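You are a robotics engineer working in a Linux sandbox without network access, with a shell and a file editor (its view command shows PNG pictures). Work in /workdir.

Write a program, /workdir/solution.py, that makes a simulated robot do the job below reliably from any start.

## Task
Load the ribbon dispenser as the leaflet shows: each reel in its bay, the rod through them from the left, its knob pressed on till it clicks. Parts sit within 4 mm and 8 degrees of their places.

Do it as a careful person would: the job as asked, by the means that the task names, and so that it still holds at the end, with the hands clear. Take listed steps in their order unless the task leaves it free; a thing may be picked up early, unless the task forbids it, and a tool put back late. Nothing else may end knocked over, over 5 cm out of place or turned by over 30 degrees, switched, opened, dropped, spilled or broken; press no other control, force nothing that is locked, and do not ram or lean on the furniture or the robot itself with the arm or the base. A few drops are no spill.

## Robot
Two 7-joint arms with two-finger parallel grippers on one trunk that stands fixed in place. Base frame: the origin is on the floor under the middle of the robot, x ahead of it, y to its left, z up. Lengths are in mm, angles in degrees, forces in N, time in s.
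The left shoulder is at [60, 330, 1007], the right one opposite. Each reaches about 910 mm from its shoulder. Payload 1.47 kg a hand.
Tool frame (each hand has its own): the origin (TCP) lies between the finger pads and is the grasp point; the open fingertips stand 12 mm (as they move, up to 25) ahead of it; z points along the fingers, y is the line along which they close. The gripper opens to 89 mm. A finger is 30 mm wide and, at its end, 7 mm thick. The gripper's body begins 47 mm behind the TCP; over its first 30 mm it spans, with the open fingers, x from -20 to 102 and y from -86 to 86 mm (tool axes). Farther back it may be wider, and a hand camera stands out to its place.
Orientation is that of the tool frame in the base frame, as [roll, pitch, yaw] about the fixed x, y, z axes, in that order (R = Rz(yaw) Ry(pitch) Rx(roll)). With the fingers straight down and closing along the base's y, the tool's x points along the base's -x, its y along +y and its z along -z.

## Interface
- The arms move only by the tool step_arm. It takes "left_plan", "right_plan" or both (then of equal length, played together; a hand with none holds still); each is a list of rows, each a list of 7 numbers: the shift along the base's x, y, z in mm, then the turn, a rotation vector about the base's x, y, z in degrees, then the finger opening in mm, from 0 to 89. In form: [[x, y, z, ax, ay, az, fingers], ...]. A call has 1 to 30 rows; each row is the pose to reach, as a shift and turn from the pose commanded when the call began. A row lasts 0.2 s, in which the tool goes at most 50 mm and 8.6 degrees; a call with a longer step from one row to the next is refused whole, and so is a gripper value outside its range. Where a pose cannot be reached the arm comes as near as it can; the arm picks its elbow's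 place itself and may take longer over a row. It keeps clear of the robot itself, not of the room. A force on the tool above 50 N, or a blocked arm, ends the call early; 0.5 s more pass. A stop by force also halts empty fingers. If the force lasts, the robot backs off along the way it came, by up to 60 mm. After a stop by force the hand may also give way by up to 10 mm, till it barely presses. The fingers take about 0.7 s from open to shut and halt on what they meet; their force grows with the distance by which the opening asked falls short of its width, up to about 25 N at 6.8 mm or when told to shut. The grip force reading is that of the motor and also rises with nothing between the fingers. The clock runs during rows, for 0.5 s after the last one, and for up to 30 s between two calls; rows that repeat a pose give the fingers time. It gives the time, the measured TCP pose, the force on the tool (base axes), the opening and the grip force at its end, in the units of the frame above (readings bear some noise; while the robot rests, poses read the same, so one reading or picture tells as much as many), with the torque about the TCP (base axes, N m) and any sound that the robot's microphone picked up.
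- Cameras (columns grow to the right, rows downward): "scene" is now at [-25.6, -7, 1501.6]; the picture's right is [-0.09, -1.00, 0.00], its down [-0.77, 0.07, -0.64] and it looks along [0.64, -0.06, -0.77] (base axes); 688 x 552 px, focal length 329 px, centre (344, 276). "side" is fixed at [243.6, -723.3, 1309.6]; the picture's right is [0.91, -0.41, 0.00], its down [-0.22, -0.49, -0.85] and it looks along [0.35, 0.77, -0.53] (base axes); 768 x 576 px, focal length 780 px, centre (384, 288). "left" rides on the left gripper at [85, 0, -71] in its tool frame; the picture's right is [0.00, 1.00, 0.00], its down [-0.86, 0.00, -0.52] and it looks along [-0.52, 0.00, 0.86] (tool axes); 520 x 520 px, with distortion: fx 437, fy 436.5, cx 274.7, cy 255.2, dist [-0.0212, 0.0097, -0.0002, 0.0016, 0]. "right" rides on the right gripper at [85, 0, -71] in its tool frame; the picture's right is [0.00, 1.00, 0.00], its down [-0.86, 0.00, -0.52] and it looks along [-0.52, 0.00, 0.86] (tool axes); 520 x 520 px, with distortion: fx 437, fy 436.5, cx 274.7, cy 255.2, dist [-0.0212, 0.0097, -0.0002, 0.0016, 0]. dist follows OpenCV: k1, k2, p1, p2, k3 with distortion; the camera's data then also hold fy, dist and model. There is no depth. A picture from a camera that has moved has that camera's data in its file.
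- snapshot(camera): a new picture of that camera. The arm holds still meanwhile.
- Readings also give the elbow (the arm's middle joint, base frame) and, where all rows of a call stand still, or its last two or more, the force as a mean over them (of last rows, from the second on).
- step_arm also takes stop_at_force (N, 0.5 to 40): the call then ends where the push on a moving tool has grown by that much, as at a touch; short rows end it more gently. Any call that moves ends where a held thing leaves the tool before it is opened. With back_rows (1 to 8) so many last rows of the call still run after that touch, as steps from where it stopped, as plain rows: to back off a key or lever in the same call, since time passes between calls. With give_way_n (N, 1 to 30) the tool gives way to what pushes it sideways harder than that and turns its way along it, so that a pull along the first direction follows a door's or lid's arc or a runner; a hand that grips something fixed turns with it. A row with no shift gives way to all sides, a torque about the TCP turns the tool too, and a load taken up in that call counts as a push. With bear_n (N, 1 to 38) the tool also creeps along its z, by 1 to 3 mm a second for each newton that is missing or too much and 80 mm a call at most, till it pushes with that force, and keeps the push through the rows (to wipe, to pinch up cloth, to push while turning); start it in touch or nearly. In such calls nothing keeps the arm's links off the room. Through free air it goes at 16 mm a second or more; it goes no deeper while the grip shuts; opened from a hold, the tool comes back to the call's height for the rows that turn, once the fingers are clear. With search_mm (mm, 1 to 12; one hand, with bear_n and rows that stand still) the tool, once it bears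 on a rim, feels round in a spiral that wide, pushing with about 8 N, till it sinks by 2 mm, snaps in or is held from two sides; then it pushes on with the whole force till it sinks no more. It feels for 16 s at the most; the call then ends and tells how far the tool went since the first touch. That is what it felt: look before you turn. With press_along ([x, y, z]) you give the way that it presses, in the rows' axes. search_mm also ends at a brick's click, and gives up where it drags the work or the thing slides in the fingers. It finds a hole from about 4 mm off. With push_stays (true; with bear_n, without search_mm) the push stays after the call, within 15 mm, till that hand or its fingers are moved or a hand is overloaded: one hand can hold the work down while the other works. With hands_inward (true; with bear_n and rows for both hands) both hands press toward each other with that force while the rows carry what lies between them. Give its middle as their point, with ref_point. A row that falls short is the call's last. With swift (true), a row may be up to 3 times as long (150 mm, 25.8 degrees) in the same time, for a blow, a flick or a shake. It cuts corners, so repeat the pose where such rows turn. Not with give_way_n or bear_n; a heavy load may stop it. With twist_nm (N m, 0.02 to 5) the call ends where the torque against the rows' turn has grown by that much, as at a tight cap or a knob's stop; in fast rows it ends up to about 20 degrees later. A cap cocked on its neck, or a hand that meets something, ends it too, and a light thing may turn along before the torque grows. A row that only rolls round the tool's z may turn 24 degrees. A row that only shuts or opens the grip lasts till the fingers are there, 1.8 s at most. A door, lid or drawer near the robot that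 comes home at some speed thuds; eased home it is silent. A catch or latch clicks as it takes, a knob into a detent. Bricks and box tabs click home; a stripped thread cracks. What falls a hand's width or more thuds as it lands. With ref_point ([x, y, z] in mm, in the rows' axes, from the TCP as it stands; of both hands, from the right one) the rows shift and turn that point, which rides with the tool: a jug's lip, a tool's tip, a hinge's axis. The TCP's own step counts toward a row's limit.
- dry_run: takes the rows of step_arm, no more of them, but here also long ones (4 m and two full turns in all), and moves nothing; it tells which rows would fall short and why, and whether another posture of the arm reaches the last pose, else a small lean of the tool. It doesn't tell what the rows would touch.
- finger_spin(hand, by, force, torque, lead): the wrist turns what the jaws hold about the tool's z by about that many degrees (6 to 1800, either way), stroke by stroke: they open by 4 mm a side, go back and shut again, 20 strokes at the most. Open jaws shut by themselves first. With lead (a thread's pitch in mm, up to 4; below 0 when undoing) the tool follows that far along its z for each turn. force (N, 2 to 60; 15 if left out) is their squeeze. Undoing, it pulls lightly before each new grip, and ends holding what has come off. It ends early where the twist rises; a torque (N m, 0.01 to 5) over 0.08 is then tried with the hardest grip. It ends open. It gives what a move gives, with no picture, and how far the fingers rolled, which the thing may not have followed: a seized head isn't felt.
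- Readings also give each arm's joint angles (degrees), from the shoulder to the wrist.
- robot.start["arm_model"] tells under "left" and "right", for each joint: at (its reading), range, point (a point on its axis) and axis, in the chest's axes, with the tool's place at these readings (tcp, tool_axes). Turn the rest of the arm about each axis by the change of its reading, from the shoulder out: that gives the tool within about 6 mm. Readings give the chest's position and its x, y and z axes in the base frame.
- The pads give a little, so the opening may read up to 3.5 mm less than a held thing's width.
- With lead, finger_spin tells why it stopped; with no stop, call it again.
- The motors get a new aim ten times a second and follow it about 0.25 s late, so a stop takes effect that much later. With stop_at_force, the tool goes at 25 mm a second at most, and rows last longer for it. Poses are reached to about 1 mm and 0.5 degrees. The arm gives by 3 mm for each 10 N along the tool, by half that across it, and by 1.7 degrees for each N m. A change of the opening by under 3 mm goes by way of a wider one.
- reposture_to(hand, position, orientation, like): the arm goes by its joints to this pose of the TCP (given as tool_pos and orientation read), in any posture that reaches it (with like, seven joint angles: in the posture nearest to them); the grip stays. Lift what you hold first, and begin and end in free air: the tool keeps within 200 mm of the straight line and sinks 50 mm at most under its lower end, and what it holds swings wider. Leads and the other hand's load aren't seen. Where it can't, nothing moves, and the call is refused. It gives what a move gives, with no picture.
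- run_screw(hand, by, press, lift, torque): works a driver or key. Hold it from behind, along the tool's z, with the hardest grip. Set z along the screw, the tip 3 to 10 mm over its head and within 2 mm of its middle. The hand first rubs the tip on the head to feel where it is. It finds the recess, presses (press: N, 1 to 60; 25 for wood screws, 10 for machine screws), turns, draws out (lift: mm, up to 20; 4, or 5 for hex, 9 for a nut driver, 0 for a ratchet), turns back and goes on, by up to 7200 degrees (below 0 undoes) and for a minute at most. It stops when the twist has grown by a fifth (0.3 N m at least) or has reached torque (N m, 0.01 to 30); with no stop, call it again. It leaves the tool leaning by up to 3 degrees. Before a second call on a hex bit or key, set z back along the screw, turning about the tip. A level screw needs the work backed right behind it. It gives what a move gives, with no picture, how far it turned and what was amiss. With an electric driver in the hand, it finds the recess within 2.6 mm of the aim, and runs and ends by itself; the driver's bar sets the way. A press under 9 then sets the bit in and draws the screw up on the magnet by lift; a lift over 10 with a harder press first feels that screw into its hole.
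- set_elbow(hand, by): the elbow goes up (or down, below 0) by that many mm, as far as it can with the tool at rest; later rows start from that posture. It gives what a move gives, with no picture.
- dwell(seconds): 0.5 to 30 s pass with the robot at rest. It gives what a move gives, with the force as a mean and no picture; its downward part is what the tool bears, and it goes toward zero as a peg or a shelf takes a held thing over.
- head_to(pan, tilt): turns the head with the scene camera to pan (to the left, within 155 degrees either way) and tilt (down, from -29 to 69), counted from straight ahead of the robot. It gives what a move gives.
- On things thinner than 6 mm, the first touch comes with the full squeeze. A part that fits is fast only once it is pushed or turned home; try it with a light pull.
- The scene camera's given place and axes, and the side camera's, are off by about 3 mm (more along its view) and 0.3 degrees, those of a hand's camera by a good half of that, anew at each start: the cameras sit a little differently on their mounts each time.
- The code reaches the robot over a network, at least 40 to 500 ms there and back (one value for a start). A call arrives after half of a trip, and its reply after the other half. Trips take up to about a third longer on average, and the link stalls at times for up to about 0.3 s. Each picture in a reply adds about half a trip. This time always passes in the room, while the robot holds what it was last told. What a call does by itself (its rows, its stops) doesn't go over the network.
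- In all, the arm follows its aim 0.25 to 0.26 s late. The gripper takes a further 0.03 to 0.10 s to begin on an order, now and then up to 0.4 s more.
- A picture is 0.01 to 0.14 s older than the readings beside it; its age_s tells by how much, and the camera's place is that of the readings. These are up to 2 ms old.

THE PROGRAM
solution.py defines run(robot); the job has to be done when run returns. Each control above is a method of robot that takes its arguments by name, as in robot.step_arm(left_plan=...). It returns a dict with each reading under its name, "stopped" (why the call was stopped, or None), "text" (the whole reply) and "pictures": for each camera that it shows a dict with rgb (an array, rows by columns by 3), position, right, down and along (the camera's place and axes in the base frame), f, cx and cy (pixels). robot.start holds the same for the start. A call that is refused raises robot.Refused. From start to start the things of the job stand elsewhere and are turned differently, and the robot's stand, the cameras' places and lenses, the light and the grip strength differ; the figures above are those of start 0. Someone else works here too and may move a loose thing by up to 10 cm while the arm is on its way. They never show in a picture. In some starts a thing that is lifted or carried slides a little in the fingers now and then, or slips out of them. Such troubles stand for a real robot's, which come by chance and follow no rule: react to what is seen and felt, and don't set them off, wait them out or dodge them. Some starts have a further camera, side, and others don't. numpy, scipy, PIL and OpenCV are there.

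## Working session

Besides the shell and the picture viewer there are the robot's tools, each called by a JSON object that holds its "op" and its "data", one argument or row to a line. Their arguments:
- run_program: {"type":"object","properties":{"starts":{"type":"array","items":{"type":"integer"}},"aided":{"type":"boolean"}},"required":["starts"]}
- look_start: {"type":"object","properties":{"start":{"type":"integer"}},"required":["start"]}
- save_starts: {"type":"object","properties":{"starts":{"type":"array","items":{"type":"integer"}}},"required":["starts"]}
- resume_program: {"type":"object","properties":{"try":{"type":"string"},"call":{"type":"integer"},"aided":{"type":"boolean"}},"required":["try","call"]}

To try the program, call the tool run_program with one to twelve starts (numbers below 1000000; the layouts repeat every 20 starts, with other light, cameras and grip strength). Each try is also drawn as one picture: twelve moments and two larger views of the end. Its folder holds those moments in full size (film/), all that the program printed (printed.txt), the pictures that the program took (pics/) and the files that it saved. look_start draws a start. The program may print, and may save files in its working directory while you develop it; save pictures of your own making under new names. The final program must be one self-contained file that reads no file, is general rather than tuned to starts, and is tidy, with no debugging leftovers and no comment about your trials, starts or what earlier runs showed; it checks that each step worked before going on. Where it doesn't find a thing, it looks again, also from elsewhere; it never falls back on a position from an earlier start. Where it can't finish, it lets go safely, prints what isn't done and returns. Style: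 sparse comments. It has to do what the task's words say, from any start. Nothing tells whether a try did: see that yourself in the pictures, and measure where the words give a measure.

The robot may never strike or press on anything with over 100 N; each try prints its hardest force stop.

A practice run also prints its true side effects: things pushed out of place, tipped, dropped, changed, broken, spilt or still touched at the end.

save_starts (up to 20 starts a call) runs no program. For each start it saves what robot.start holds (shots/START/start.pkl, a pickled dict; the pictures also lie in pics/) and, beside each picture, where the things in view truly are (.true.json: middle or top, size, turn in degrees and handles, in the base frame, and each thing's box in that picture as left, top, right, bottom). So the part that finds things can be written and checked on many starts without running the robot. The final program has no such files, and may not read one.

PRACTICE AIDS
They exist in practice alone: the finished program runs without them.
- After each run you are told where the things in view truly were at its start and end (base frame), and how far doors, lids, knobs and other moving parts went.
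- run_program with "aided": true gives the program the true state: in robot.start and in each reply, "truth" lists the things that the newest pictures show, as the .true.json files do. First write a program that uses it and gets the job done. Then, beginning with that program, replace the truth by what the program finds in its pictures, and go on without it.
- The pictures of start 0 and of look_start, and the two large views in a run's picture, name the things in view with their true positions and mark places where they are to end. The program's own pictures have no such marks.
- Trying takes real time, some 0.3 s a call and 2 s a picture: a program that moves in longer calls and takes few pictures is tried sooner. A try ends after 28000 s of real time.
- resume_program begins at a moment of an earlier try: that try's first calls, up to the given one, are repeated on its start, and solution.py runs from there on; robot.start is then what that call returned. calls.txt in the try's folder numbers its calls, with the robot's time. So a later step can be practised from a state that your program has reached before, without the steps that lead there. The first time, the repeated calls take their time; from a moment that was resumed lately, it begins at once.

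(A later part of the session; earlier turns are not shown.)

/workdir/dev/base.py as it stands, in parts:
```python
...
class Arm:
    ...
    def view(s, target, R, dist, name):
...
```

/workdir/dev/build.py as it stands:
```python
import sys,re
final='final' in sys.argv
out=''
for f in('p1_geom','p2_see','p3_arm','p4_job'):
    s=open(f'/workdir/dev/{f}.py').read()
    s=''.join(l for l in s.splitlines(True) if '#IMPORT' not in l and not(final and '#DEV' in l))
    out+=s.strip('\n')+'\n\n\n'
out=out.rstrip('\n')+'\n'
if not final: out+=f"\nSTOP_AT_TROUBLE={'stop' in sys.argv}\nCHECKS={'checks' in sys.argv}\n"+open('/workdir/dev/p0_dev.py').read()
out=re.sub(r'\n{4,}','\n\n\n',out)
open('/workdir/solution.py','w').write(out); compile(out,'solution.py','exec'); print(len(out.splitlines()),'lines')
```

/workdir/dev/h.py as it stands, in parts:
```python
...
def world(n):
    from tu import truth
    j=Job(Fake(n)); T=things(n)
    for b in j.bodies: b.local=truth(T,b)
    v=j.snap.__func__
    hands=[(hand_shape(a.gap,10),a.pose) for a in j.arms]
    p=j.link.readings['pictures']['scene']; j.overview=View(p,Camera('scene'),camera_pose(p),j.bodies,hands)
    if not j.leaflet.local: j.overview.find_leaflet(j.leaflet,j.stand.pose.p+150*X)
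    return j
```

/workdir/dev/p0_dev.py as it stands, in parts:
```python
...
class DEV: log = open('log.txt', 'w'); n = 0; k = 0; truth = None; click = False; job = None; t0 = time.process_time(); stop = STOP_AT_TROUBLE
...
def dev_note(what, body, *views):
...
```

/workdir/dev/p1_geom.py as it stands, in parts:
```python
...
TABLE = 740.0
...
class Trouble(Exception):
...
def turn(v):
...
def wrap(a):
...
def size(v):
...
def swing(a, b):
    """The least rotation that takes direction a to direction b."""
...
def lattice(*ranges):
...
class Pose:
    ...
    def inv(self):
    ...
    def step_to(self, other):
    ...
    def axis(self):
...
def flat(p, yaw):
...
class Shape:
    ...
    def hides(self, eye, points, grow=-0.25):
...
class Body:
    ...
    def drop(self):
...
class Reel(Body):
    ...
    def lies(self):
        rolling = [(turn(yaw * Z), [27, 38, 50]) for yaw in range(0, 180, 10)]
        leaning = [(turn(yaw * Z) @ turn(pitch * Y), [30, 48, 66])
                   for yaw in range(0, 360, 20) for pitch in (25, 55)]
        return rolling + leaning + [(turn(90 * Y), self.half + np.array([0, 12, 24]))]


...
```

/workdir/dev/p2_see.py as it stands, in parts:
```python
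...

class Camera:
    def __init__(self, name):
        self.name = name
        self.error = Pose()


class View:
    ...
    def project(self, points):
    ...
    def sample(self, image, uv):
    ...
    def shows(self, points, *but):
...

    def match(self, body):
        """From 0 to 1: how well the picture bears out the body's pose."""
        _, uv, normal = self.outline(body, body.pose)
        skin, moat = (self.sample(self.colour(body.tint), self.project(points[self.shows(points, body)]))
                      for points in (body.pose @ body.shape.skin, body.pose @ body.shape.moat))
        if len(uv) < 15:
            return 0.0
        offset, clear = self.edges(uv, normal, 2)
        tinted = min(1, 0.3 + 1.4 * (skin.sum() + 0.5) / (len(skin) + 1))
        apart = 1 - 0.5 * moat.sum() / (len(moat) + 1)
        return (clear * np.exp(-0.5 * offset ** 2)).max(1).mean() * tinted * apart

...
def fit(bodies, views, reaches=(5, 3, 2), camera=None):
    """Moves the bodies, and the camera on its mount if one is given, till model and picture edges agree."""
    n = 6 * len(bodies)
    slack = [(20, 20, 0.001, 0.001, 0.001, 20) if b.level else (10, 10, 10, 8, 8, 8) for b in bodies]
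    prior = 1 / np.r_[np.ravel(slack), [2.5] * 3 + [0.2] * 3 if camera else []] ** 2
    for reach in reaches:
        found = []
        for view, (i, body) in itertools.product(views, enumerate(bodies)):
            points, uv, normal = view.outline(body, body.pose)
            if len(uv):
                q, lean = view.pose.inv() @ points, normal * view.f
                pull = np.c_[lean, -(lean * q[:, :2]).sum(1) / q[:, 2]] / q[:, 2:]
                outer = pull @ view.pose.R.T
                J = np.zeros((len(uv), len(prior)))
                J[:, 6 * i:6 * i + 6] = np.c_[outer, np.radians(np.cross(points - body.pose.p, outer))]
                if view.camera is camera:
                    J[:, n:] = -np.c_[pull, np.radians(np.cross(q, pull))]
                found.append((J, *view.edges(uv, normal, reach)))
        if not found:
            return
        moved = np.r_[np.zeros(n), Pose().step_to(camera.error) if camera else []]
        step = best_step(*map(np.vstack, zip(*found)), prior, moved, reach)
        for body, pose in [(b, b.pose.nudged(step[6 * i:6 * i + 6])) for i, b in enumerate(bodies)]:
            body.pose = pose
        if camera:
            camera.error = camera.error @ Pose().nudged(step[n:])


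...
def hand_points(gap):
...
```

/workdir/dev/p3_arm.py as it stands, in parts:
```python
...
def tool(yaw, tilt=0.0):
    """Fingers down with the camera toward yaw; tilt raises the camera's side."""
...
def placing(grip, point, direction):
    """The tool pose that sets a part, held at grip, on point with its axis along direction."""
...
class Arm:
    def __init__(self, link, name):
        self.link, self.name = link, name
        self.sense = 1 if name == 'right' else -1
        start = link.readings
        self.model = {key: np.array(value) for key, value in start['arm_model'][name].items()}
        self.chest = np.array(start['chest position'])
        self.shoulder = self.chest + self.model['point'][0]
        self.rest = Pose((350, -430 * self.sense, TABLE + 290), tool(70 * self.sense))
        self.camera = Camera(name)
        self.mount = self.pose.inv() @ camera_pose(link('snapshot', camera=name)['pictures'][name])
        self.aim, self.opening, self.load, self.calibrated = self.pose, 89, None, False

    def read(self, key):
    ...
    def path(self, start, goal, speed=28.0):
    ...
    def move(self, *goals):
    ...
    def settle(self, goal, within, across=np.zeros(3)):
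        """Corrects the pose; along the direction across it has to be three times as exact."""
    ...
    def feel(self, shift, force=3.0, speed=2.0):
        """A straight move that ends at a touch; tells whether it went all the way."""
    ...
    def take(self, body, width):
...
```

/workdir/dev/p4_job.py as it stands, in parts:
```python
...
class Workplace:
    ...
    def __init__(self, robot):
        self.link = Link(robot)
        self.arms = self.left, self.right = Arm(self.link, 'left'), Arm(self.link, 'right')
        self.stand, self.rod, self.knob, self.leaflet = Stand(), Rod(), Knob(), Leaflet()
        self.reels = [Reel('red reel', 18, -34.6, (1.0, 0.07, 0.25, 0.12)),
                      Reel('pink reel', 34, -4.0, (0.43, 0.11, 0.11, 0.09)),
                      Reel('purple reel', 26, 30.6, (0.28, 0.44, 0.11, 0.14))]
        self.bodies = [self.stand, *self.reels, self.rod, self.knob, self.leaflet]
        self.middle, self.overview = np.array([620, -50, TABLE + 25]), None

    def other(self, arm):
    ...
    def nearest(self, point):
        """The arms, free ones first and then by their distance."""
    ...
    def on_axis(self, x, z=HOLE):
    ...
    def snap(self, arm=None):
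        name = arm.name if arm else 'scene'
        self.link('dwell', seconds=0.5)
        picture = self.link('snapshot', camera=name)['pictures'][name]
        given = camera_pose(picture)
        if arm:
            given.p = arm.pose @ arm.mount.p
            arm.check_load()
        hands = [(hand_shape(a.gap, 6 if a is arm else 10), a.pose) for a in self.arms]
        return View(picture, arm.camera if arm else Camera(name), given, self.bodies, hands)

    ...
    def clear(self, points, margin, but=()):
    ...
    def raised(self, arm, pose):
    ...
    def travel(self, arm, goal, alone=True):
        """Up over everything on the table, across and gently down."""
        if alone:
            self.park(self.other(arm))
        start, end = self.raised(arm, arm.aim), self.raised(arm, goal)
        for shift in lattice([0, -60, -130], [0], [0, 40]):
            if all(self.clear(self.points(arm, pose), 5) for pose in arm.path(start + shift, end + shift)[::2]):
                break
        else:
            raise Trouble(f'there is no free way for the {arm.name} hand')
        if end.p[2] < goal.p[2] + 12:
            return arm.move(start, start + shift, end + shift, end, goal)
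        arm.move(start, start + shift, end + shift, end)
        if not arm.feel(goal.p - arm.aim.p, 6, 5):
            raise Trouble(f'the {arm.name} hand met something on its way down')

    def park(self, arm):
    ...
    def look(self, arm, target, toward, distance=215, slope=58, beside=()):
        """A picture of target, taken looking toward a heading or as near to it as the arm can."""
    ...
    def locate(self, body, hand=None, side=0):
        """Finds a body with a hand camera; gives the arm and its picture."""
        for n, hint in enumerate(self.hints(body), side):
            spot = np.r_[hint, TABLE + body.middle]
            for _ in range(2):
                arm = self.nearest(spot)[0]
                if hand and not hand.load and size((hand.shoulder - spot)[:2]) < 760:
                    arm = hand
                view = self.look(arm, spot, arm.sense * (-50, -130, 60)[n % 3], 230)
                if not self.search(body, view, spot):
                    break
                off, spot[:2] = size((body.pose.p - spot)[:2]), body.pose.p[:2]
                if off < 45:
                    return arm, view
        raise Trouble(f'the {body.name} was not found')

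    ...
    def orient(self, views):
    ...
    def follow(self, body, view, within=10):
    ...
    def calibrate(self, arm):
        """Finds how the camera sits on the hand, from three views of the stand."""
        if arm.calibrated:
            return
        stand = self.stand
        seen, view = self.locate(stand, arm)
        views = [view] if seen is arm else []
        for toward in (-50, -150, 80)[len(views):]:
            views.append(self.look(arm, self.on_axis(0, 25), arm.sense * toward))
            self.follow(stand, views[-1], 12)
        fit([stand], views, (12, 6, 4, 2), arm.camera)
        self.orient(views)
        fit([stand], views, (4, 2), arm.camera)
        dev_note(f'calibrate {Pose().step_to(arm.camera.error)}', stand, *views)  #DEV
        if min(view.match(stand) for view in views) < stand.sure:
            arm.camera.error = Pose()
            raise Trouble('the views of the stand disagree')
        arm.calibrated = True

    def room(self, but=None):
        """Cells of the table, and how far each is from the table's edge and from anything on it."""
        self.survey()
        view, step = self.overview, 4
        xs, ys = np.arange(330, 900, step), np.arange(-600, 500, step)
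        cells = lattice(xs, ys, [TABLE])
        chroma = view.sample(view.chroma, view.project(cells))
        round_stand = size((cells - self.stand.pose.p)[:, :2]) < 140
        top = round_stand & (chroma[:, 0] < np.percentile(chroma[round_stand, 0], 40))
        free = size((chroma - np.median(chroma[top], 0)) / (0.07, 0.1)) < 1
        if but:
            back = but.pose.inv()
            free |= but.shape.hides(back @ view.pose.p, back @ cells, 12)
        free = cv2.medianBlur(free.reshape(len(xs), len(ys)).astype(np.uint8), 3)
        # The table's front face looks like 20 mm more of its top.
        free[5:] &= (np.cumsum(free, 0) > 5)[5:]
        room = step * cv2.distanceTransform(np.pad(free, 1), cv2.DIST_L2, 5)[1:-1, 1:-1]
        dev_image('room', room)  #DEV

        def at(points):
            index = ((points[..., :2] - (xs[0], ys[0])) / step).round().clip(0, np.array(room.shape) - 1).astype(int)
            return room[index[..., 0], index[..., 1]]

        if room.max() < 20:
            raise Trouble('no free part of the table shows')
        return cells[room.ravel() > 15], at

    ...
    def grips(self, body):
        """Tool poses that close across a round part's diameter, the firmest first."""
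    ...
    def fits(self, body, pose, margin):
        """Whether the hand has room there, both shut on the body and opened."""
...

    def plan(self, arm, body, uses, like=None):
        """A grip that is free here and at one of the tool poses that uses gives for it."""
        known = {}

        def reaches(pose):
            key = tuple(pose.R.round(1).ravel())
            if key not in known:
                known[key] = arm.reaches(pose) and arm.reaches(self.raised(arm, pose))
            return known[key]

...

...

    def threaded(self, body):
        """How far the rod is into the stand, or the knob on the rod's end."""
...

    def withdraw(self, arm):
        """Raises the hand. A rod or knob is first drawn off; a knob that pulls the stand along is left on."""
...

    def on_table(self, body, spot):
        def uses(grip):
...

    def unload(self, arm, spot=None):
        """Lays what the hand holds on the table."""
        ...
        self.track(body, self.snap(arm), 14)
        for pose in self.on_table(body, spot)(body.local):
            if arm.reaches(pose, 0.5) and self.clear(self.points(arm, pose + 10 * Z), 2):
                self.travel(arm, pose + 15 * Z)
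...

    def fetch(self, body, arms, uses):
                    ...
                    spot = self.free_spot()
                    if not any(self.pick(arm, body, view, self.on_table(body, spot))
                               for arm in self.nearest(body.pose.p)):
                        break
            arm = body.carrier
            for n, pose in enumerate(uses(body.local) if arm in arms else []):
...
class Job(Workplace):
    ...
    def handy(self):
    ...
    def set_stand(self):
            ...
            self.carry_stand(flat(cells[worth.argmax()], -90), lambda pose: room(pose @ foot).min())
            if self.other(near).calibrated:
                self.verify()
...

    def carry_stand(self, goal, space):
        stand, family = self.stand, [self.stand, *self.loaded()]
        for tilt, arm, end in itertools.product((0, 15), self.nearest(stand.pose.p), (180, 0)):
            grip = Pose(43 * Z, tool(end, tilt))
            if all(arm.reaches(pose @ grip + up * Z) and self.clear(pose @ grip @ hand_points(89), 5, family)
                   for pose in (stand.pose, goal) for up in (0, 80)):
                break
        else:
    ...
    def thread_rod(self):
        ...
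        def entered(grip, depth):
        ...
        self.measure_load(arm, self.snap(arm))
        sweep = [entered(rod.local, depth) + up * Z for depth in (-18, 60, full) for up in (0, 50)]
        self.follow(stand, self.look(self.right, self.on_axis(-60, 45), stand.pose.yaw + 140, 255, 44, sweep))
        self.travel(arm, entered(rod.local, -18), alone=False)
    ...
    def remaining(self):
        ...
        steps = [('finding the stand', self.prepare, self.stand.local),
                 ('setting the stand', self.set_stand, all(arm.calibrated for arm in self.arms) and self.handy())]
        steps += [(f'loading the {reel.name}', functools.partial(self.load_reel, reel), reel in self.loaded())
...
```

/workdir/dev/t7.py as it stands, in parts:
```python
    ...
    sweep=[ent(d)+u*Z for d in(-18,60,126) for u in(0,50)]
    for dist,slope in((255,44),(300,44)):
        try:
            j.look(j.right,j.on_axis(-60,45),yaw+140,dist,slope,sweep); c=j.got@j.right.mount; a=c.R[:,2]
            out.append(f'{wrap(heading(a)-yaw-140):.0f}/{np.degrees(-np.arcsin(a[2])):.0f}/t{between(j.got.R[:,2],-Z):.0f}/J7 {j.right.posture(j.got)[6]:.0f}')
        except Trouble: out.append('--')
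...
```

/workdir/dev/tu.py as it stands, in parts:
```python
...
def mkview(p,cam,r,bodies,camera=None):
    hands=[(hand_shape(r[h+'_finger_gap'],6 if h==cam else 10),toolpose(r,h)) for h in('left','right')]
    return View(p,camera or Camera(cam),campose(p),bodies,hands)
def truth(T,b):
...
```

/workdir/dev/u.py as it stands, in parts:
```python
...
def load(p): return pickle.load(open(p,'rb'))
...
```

```bash
cd /workdir; python - <<'EOF'
def sub(f, a, b):
    s=open(f).read(); assert s.count(a)==1, (f, a, s.count(a)); open(f,'w').write(s.replace(a,b,1))
def cut(f, a, b, new):
    s=open(f).read(); i=s.index(a); k=s.index(b,i); open(f,'w').write(s[:i]+new+s[k:])
g,v,a,j=[f'dev/{n}.py' for n in('p1_geom','p2_see','p3_arm','p4_job')]
sub(g,"[30, 48, 66])","[30, 48, 66, 84])")
sub(g,"self.half + np.array([0, 12, 24]))]","self.half + np.array([0, 12, 24, 42, 66]))]")
sub(v,"""class Camera:
    def __init__(self, name):
        self.name = name
        self.error = Pose()
""","""class Camera:
    \"\"\"How a camera is off its given place; while that is not yet measured, it is rough.\"\"\"

    def __init__(self, rough=False):
        self.error, self.rough = Pose(), rough
""")
sub(v,"""    slack = [(20, 20, 0.001, 0.001, 0.001, 20) if b.level else (10, 10, 10, 8, 8, 8) for b in bodies]
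""","""    rough = not camera and any(view.camera.rough for view in views)
    slack = [(20, 20, 4 if rough else 0.001, 0.001, 0.001, 20) if b.level else (10, 10, 10, 8, 8, 8) for b in bodies]
    for body in bodies:
        if body.level:
            body.drop()
""")
sub(v,"""    def match(self, body):""","""    def table(self, near):
        \"\"\"The pixels that have the colour of the table top round a point.\"\"\"
        cells = lattice(*[np.arange(-120, 121, 6)] * 2, [0]) + (*near[:2], TABLE)
        chroma = self.sample(self.chroma, self.project(cells[self.shows(cells)]))
        if len(chroma) < 50:
            raise Trouble('the table does not show')
        greenest = chroma[chroma[:, 0] <= np.percentile(chroma[:, 0], 40)]
        return size((self.chroma - np.median(greenest, 0)) / (0.08, 0.12)) < 1

    def vacancy(self, target):
        \"\"\"A test for points near target: do they keep clear of all that shows and has no model?\"\"\"
        table = self.table(target.pose.p)
        known = [b for b in self.bodies if b is target or b.local and (b.level or b.carrier)]

        def bare(points):
            uv = self.project(points)
            free = self.sample(table, uv) | ((uv < 0) | (uv > self.extent)).any(1)
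            for shape, pose in [(b.shape, b.pose) for b in known] + self.hands:
                free[~free] = shape.hides(pose.inv() @ self.pose.p, pose.inv() @ points[~free], 3)
            return free

        def vacant(points):
            points = points[points[:, 2] < TABLE + 68]
            for share in (0, 0.5, 1):
                points = points[~bare(points - share * np.outer(points[:, 2] - TABLE, Z))]
            return len(points) < 3
        return vacant

    def match(self, body):""")
sub(a,"self.camera = Camera(name)","self.camera = Camera(rough=True)")
sub(a,"self.aim, self.opening, self.load, self.calibrated = self.pose, 89, None, False","self.aim, self.opening, self.load, self.width = self.pose, 89, None, 0")
sub(j,"arm.camera if arm else Camera(name)","arm.camera if arm else Camera()")
sub(j,"if arm.calibrated:\n            return","if not arm.camera.rough:\n            return")
sub(j,"""        self.orient(views)
        fit([stand], views, (4, 2), arm.camera)
""","""        arm.camera.rough = False
        self.orient(views)
        fit([stand], views, (4, 2), arm.camera)
""")
sub(j,"""            arm.camera.error = Pose()
            raise Trouble('the views of the stand disagree')
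        arm.calibrated = True
""","""            arm.camera = Camera(rough=True)
            raise Trouble('the views of the stand disagree')
""")
sub(j,"if self.other(near).calibrated:","if not self.other(near).camera.rough:")
sub(j,"all(arm.calibrated for arm in self.arms) and self.handy())]","not any(arm.camera.rough for arm in self.arms) and self.handy())]")
sub(j,"self.middle, self.overview = np.array([620, -50, TABLE + 25]), None","self.middle, self.overview, self.tried = np.array([620, -50, TABLE + 25]), None, []")
cut(j,"        for shift in lattice([0, -60, -130], [0], [0, 40]):","        if end.p[2] < goal.p[2] + 12:","""        for wary, shift in itertools.product((True, False), lattice([0, -60, -130], [0], [0, 40])):
            way = arm.path(start + shift, end + shift)[::2]
            if all(self.clear(self.points(arm, pose), 5) and (not wary or arm.reaches(pose, 0.1)) for pose in way):
                break
        else:
            raise Trouble(f'there is no free way for the {arm.name} hand')
""")
sub(j,"size((hand.shoulder - spot)[:2]) < 760","size((hand.shoulder - spot)[:2]) < 725")
cut(j,"        chroma = view.sample(view.chroma, view.project(cells))","        if but:","""        free = view.sample(view.table(self.stand.pose.p), view.project(cells))
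""")
cut(j,"    def plan(self, arm, body, uses, like=None):","    def threaded(",'''    def plan(self, arm, body, uses, suits):
        """A grip that suits, and is free here and at one of the tool poses that uses gives for it."""
        known = {}

        def reaches(pose):
            key = tuple(pose.R.round(1).ravel())
            if key not in known:
                known[key] = arm.reaches(pose, 0.8) and arm.reaches(self.raised(arm, pose), 0.4)
            return known[key]

        for pose in self.grips(body):
            if reaches(pose) and suits(pose) and self.fits(body, pose, 2):
                if any(reaches(use) and self.fits(body, use, 2) for use in uses(pose.inv() @ body.pose)):
                    return pose
        return None

    def pick(self, arm, body, view, uses):
        """Takes a part that view shows; tells whether there was a grip for it."""
        opening, vacant = round(2 * body.radius) + 22, view.vacancy(body)
        cradled = abs(body.pose.axis[2]) < 0.12 and body.pose.p[2] > TABLE + body.radius + 5

        def promising(pose):
            if any(size(step[:3]) < 30 and size(step[3:]) < 25 for step in map(pose.step_to, self.tried)):
                return False
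            return cradled and pose.R[2, 2] < -0.92 or all(
                vacant(pose @ (hand_points(opening) - back * Z)) for back in (0, 25, 48))

        pose = self.plan(arm, body, uses, promising)
        if pose is None:
            return False
        self.unload(arm)
        self.park(self.other(arm))
        self.tried.append(pose)
        arm.opening = opening
        self.travel(arm, pose @ Pose(-48 * Z))
        close = self.snap(arm)
        self.follow(body, close, 12)
        fit([body], [close, view], (5, 3, 2))
        if close.match(body) < body.sure:
            self.follow(body, close)
        dev_note('pick', body, close, view)  #DEV
        pose = self.plan(arm, body, uses, lambda other: size(self.tried[-1].step_to(other)[3:]) < 7)
        if pose is None:
            raise Trouble(f'the {body.name} cannot be gripped as planned')
        arm.move(pose @ Pose(-32 * Z))
        if not arm.feel(pose.p - arm.pose.p, 4, 4):
            arm.move(pose @ Pose(-48 * Z))
            raise Trouble(f'the fingers met something at the {body.name}')
        arm.settle(pose, 1.0)
        arm.take(body, 2 * body.radius)
        self.tried.clear()
        body.local.p[1] = 0
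        self.withdraw(arm)
        return True

''')
cut(j,"    def on_table(self, body, spot):","    def unload(",'''    def on_side(self, body, spot, grip):
        yaws = (90, 60, 120, 0, 180, -90) if body is self.knob else (-90, 90, 0, 180)
        return [placing(grip, spot + (body.radius + 0.5) * Z, turn(yaw * Z) @ X) for yaw in yaws]

    def on_end(self, body, spot, grip):
        turns = [swing(R @ grip.axis, np.sign(R[2] @ grip.axis) * Z) @ R for R in map(tool, (0, 90, -90))]
        return [Pose(spot + (body.grip[1] + 1) * Z - R @ grip.p, R) for R in turns if body is not self.rod]

''')
sub(j,"""        for pose in self.on_table(body, spot)(body.local):
            if arm.reaches(pose, 0.5) and self.clear(self.points(arm, pose + 10 * Z), 2):""",
"""        for pose in self.on_side(body, spot, body.local) + self.on_end(body, spot, body.local):
            if arm.reaches(pose, 0.5) and self.fits(body, pose, 0) and self.clear(self.points(arm, pose + 10 * Z), 2):""")
sub(j,"""                    if not any(self.pick(arm, body, view, self.on_table(body, spot))
                               for arm in self.nearest(body.pose.p)):
                        break
""","""                    if not any(self.pick(arm, body, view, functools.partial(lay, body, spot))
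                               for lay in (self.on_side, self.on_end) for arm in self.nearest(body.pose.p)):
                        self.tried.clear()
                        break
""")
sub(j,"""        for tilt, arm, end in itertools.product((0, 15), self.nearest(stand.pose.p), (180, 0)):
            grip = Pose(43 * Z, tool(end, tilt))
            if all(arm.reaches(pose @ grip + up * Z) and self.clear(pose @ grip @ hand_points(89), 5, family)
                   for pose in (stand.pose, goal) for up in (0, 80)):
""","""        goals = place, flat(place.p, stand.pose.yaw + wrap(place.yaw - stand.pose.yaw) / 3)
        for goal, tilt, arm, end in itertools.product(goals, (0, 15, -15), self.nearest(stand.pose.p), (180, 0)):
            grip = Pose(43 * Z, tool(end, tilt))
            if all(arm.reaches(pose @ grip + up * Z, spare) and self.clear(pose @ grip @ hand_points(89), 5, family)
                   for pose in (stand.pose, goal) for up, spare in ((0, 0.8), (75, 0.4))):
""")
sub(j,"def carry_stand(self, goal, space):","def carry_stand(self, place, space):")
sub(j,"""        sweep = [entered(rod.local, depth) + up * Z for depth in (-18, 60, full) for up in (0, 50)]
        self.follow(stand, self.look(self.right, self.on_axis(-60, 45), stand.pose.yaw + 140, 255, 44, sweep))""",
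"""        sweep = [entered(rod.local, depth) + up * Z for depth in (-18, 60, full) for up in (0, 50)]
        self.follow(stand, self.look(self.right, self.on_axis(-70, 45), stand.pose.yaw + 145, 310, 38, sweep))""")
EOF
sed -i "s/camera or Camera(cam)/camera or Camera(cam!='scene')/" dev/tu.py; sed -i "s/Camera('scene')/Camera()/" dev/h.py
sed -i 's/((255,44),(300,44))/((310,38),)/; s/on_axis(-60,45),yaw+140/on_axis(-70,45),yaw+145/; s/-yaw-140/-yaw-145/' dev/t7.py; python dev/t7.py; python dev/build.py
cat > dev/t8.py <<'EOF'
from h import *
import glob,u
def runview(j,run,call,cam):
    d=glob.glob(f'/workdir/runs/{run}')[0]
    r=json.load(open(f'{d}/read{call:03d}.json'))
    return r
print(open('/workdir/runs/010_start4/calls.txt').read().splitlines()[95:100]); print(sorted(os.listdir('/workdir/runs/010_start4/pics'))[20:50])
EOF
python dev/t8.py; cat dev/t5.py | head -30
```

```text
540 10 -0/28/t40/J7 140 | 0/28/t31/J7 127 | 0/28/t31/J7 97
555 -90 0/28/t31/J7 153 | 0/28/t31/J7 108 | 0/28/t31/J7 85
617 5 -0/28/t40/J7 140 | 0/28/t31/J7 120 | 0/28/t31/J7 95
640 0 -0/28/t40/J7 140 | 0/28/t31/J7 118 | 0/28/t31/J7 95
600 -90 0/28/t31/J7 146 | 0/28/t31/J7 106 | 0/28/t31/J7 85
680 0 -0/28/t40/J7 142 | 0/28/t31/J7 118 | 0/28/t31/J7 96
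580 -130 0/28/t31/J7 137 | 0/28/t31/J7 101 | 0/28/t31/J7 80
580 100 -15/38/t32/J7 -149 | 0/28/t31/J7 141 | 0/28/t31/J7 107
1486 lines
['96 194.2 s step_arm', '97 195.3 s dwell', '98 195.4 s snapshot', '99 210.2 s step_arm', '100 212.7 s step_arm']
['027_right.json', '027_right.png', '031_right.json', '031_right.png', '035_right.json', '035_right.png', '039_right.json', '039_right.png', '045_scene.json', '045_scene.png', '049_right.json', '049_right.png', '064_right.json', '064_right.png', '068_scene.json', '068_scene.png', '072_left.json', '072_left.png', '076_left.json', '076_left.png', '080_left.json', '080_left.png', '086_scene.json', '086_scene.png', '089_right.json', '089_right.png', '094_right.json', '094_right.png', '113_right.json', '113_right.png']
from t4 import *
for h,e in load('dev/cal0.pkl').items(): C[h].error=e
ims=[]
for n in('cr0','cr3'):
    v=V('004',n)
    for b,p in zip(B[1:4],([588,-284.2,777.6],[530.8,-323.2,777.6],[635.2,-252.2,777.6])):
        b.pose=flat(p,34); m=v.match(b); fit([b],[v],(2,2)); print(n,b.name,round(m,3),b.pose.p,round(v.match(b),3)); 
        if b is not B[1]: ims.append(draw(v,[b],5,620))
        fit([b],[v],(6,4,2)); print('   ',b.pose.p,round(v.match(b),3))
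for k in range(3):
    for b in B[:4]: b.local=None
    b=B[1+k]
    for n in('hover','low'):
        v=V('006',f'{n}{k}'); b.pose=v.tool@Pose([0,0,16]); S.pose=flat([570,-80,740],-90)
        fit([b],[v],(16,8,4,2)); fit([S],[v],(10,5,2)); g=v.tool.inv()@b.pose
        print(n,k,g.p,np.degrees(g.axis),round(v.match(b),2),'stand',S.pose.p,round(S.pose.yaw,2),round(v.match(S),2))
        if n=='hover' and k<2: ims.append(draw(v,[b,S],2,620))
sheet(ims,'v/a.png',3)
```

```bash
cd /workdir; ls; ls dev; wc -l dev/p*.py solution.py; cat dev/p1_geom.py
```

```text
dev
dev_bak1
pics
runs
shots
solution.py
start0
tab.py
v
base.py
build.py
cal0.pkl
fit1.py
fit2.py
fit3.py
fit4.py
fitdims.py
h.py
m.py
p0_dev.py
p1_geom.py
p2_see.py
p3_arm.py
p4_job.py
par1.pkl
par2.pkl
sum.py
t1.py
t2.py
t3.py
t4.py
t5.py
t6.py
t7.py
t8.py
tu.py
u.py
    48 dev/p0_dev.py
   286 dev/p1_geom.py
   294 dev/p2_see.py
   190 dev/p3_arm.py
   668 dev/p4_job.py
  1486 solution.py
  2972 total
"""Loads the ribbon dispenser: three reels into their bays, the rod from the left, then the knob."""
import collections
import contextlib
import functools
import itertools

import cv2
import numpy as np
from scipy.spatial import ConvexHull
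from scipy.spatial.transform import Rotation

X, Y, Z = np.eye(3)
TABLE = 740.0

# The stand's x runs from its left wall to its right one; the x of a round part is its axis.
WALL, HOLE, SEAT = 54.5, 52.0, 49.5
REEL, KNOB, SHAFT = 27.0, 11.0, 4.0
SHOULDER, TIP = 12.0, 138.5


class Trouble(Exception):
    pass


def turn(v):
    return cv2.Rodrigues(np.radians(np.asarray(v, float)))[0]


def angles(R):
    return Rotation.from_matrix(R).as_rotvec(degrees=True)


def wrap(a):
    return (a + 180) % 360 - 180


def size(v):
    return np.linalg.norm(v, axis=-1)


def unit(v):
    return v / (size(v)[..., None] + 1e-9)


def heading(v):
    return np.degrees(np.arctan2(v[1], v[0]))


def between(a, b):
    return np.degrees(np.arctan2(size(np.cross(a, b)), a @ b))


def swing(a, b):
    """The least rotation that takes direction a to direction b."""
    return turn(unit(np.cross(a, b)) * between(a, b))


def lattice(*ranges):
    return np.stack(np.meshgrid(*ranges, indexing='ij'), -1).reshape(-1, len(ranges))


class Pose:
    def __init__(self, p=(0, 0, 0), R=np.eye(3)):
        self.p, self.R = np.array(p, float), np.array(R, float)

    def __matmul__(self, other):
        if isinstance(other, Pose):
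            return Pose(self @ other.p, self.R @ other.R)
        return np.asarray(other, float) @ self.R.T + self.p

    def __add__(self, shift):
        return Pose(self.p + shift, self.R)

    def inv(self):
        return Pose(-self.p @ self.R, self.R.T)

    def nudged(self, step):
        return Pose(self.p + step[:3], turn(step[3:]) @ self.R)

    def step_to(self, other):
        return np.r_[other.p - self.p, angles(other.R @ self.R.T)]

    @property
    def axis(self):
        return self.R[:, 0]

    @property
    def yaw(self):
        return heading(self.axis)


def flat(p, yaw):
    return Pose(p, turn(yaw * Z))


class Shape:
    """Convex solids, with points along the edges that a camera can see on them."""

    def __init__(self, step=2.0):
        self.step = step
        self.solids, self.cones = [], []
        self.points = self.tangents = self.corners = self.skin = self.moat = np.zeros((0, 3))

    def add(self, points, tangents):
        self.points = np.r_[self.points, points]
        self.tangents = np.r_[self.tangents, np.broadcast_to(tangents, points.shape)]

    def spread(self, a, b):
        n = max(1, int(size(b - a) / self.step + 0.3))
        return a + np.outer((np.arange(n) + 0.5) / n, b - a)

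    def line(self, a, b):
        a, b = np.array(a, float), np.array(b, float)
        self.add(self.spread(a, b), unit(b - a))

    def ring(self, x, r, z=0.0, n=None):
        n = n or int(6.3 * r / self.step) + 6
        t = np.arange(n) * 2 * np.pi / n
        c, s = np.cos(t), np.sin(t)
        return np.c_[np.full(n, x), r * c, z + r * s], np.c_[0 * t, -s, c]

    def solid(self, corners):
        self.solids.append(np.unique(ConvexHull(corners).equations.round(5), axis=0))
        self.corners = np.r_[self.corners, corners]

    def prism(self, x0, x1, outline, edges=True):
        a, b = (np.c_[np.full(len(outline), x), outline] for x in (x0, x1))
        self.solid(np.r_[a, b])
        for i in range(len(outline) if edges else 0):
            for p, q in ((a[i - 1], a[i]), (b[i - 1], b[i]), (a[i], b[i])):
                if max(p[2], q[2]) > 0:
                    self.line(p, q)

    def box(self, x0, x1, y0, y1, z0, z1, edges=True):
        self.prism(x0, x1, [(y0, z0), (y1, z0), (y1, z1), (y0, z1)], edges)

    def lathe(self, profile, rings):
        self.solid(np.vstack([self.ring(x, r, n=20)[0] for x, r in profile]))
        self.cones += list(zip(profile, profile[1:]))
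        for i in rings:
            self.add(*self.ring(*profile[i]))

    def edges(self, eye):
        """Fixed edges, and the outlines of round surfaces as seen from eye."""
        points, tangents = [self.points], [self.tangents]
        for (x0, r0), (x1, r1) in self.cones:
            c = (r0 + (eye[0] - x0) * (r1 - r0) / (x1 - x0)) / (size(eye[1:]) + 1e-9)
            if abs(c) < 1:
                for t in np.arctan2(eye[2], eye[1]) + np.array([-1, 1]) * np.arccos(c):
                    out = np.array([0, np.cos(t), np.sin(t)])
                    a, b = x0 * X + r0 * out, x1 * X + r1 * out
                    points.append(self.spread(a, b))
                    tangents.append(np.broadcast_to(unit(b - a), points[-1].shape))
        return np.vstack(points), np.vstack(tangents)

    def hides(self, eye, points, grow=-0.25):
        hidden = np.zeros(len(points), bool)
        for planes in self.solids:
            start = planes[:, :3] @ eye + planes[:, 3] - grow
            rate = (points - eye) @ planes[:, :3].T + 1e-9
            t = -start / rate
            hidden |= np.where(rate < 0, t, 0).max(1) < np.where(rate > 0, t, 1).min(1)
        return hidden

    def distance(self, points):
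        return min((points @ s[:, :3].T + s[:, 3]).max(1).min() for s in self.solids)


class Body:
    """A thing of the job; one that is held or loaded rides with its carrier."""

    level, grip, tilt, sure = False, (-11.0, 11.0), 10, 0.42

    def __init__(self, name, step):
        self.name, self.shape = name, Shape(step)
        self.local = self.carrier = None

    @property
    def pose(self):
        return self.carrier.pose @ self.local if self.carrier else self.local

    @pose.setter
    def pose(self, pose):
        self.local = self.carrier.pose.inv() @ pose if self.carrier else pose

    @property
    def held(self):
        return bool(self.carrier) and (not isinstance(self.carrier, Body) or self.carrier.held)

    def ride(self, carrier):
        pose, self.carrier = self.pose, carrier
        self.pose = pose

    def drop(self):
        x, y, z = self.pose.p
        self.pose = flat((x, y, TABLE if self.level else min(z, TABLE + HOLE)), self.pose.yaw)


class Stand(Body):
    level, radius, middle, sure, tint = True, 45.0, 25.0, 0.35, (0.24, -0.39, 0.07, 0.12)

    def __init__(self):
        super().__init__('stand', 2.5)
        s = self.shape
        s.box(-68, 68, -42, 42, 0, 13)
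        for side, divider in ((-1, -23.3), (1, 15.35)):
            s.box(side * 44.5, side * WALL, -19.8, 19.8, 13, 67.7)
            rail = [(9.2, 13), (30, 13), (30, 35.3), (26.1, 35.3), (9.2, 21.1)]
            s.prism(-44.4, 44.4, np.array(rail) * (side, 1))
            s.box(divider - 1.4, divider + 1.4, -30, 30, 13, 41.7)
            for x in (44.5, WALL):
                s.add(*s.ring(side * x, 5.8, HOLE))
        s.skin = np.r_[lattice(np.linspace(-62, 62, 7), [-36, 36], [10]),
                       lattice([-50, 50], [-14, 14], [20, 40, 62])]

    def lies(self):
        return [(turn(yaw * Z), [0.0]) for yaw in range(0, 360, 6)]


class Leaflet(Body):
    level, radius, middle, tint = True, 130.0, 130.0, (0.04, -0.08, 0.07, 0.08)

    def __init__(self):
        super().__init__('leaflet', 8.0)
        s = self.shape
        s.prism(-210, 210, [(0, 0), (143, 265), (195, 265), (195, 0)], edges=False)
        face = [(-209, 0, 1), (-209, 143, 265), (209, 143, 265), (209, 0, 1)]
        for i in range(4):
            s.line(face[i - 1], face[i])
        s.skin = np.array([(x, 143 * t, 265 * t) for x, t in lattice(np.linspace(-195, 195, 9), [0.04, 0.45, 0.95])])


class Reel(Body):
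    radius, middle, sunk = REEL, 35.0, 17.0

    def __init__(self, name, width, bay, tint):
        super().__init__(name, 2.5)
        self.half, self.place, self.tint = width / 2, Pose((bay, 0, SEAT)), tint
        self.grip = (-self.half, self.half)
        s, inner = self.shape, self.half - 1.5
        for side in (-1, 1):
            s.lathe(sorted([(side * self.half, REEL), (side * inner, REEL)]), [0, 1])
            for r in (5.7, 8.8, 16):
                s.add(*s.ring(side * self.half, r))
        s.lathe([(-inner, 24.2), (inner, 24.2)], [0, 1])
        s.skin = np.vstack([s.ring(x * inner, 22, n=12)[0] for x in (-1, 0, 1)])

    def lies(self):
        rolling = [(turn(yaw * Z), [27, 38, 50]) for yaw in range(0, 180, 10)]
        leaning = [(turn(yaw * Z) @ turn(pitch * Y), [30, 48, 66, 84])
                   for yaw in range(0, 360, 20) for pitch in (25, 55)]
        return rolling + leaning + [(turn(90 * Y), self.half + np.array([0, 12, 24, 42, 66]))]


class Rod(Body):
    radius, middle, sunk, tint, tilt = KNOB, 22.0, 1.5, (0.035, -0.065, 0.06, 0.08), 20
    place = Pose((-WALL - SHOULDER, 0, HOLE - 0.5))

    def __init__(self):
        super().__init__('rod', 2.5)
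        s = self.shape
        s.lathe([(-12, 7.8), (-9.3, KNOB), (9.3, KNOB), (SHOULDER, 7.8)], [0, 1, 2, 3])
        s.lathe([(SHOULDER, SHAFT), (TIP - 6.4, SHAFT), (TIP, 1.8)], [])
        s.add(*s.ring(TIP, 1.8, n=16))
        s.skin = np.r_[s.ring(-6, 7, n=6)[0], s.ring(6, 7, n=6)[0], np.outer(np.linspace(20, 130, 12), X)]
        s.moat = np.r_[lattice(np.linspace(25, 125, 6), [-9, 9], [0]), lattice([-6, 6], [-16, 16], [0])]

    def lies(self):
        slopes = ((1.5, [12, 26, 51]), (-14, [12]), (12, [36]))
        return [(turn(yaw * Z) @ turn(pitch * Y), heights) for yaw in range(0, 360, 3) for pitch, heights in slopes]


class Knob(Body):
    """Its hole opens toward its x."""

    radius, middle, sunk, tint = KNOB, 20.0, 6.0, (-0.64, -0.04, 0.2, 0.1)
    place = flat((WALL + 13.5, 0, HOLE - 0.7), 180)

    def __init__(self):
        super().__init__('knob', 1.5)
        s = self.shape
        s.lathe([(-12, 8.1), (-9.1, KNOB), (9.1, KNOB), (12, 8.1)], [0, 1, 2, 3])
        s.skin = np.r_[s.ring(-8, 8.5, n=8)[0], s.ring(8, 8.5, n=8)[0]]

    def lies(self):
        return [(turn(yaw * Z), [11, 23, 51]) for yaw in range(0, 180, 15)] + [(turn(90 * Y), [12, 22])]
```

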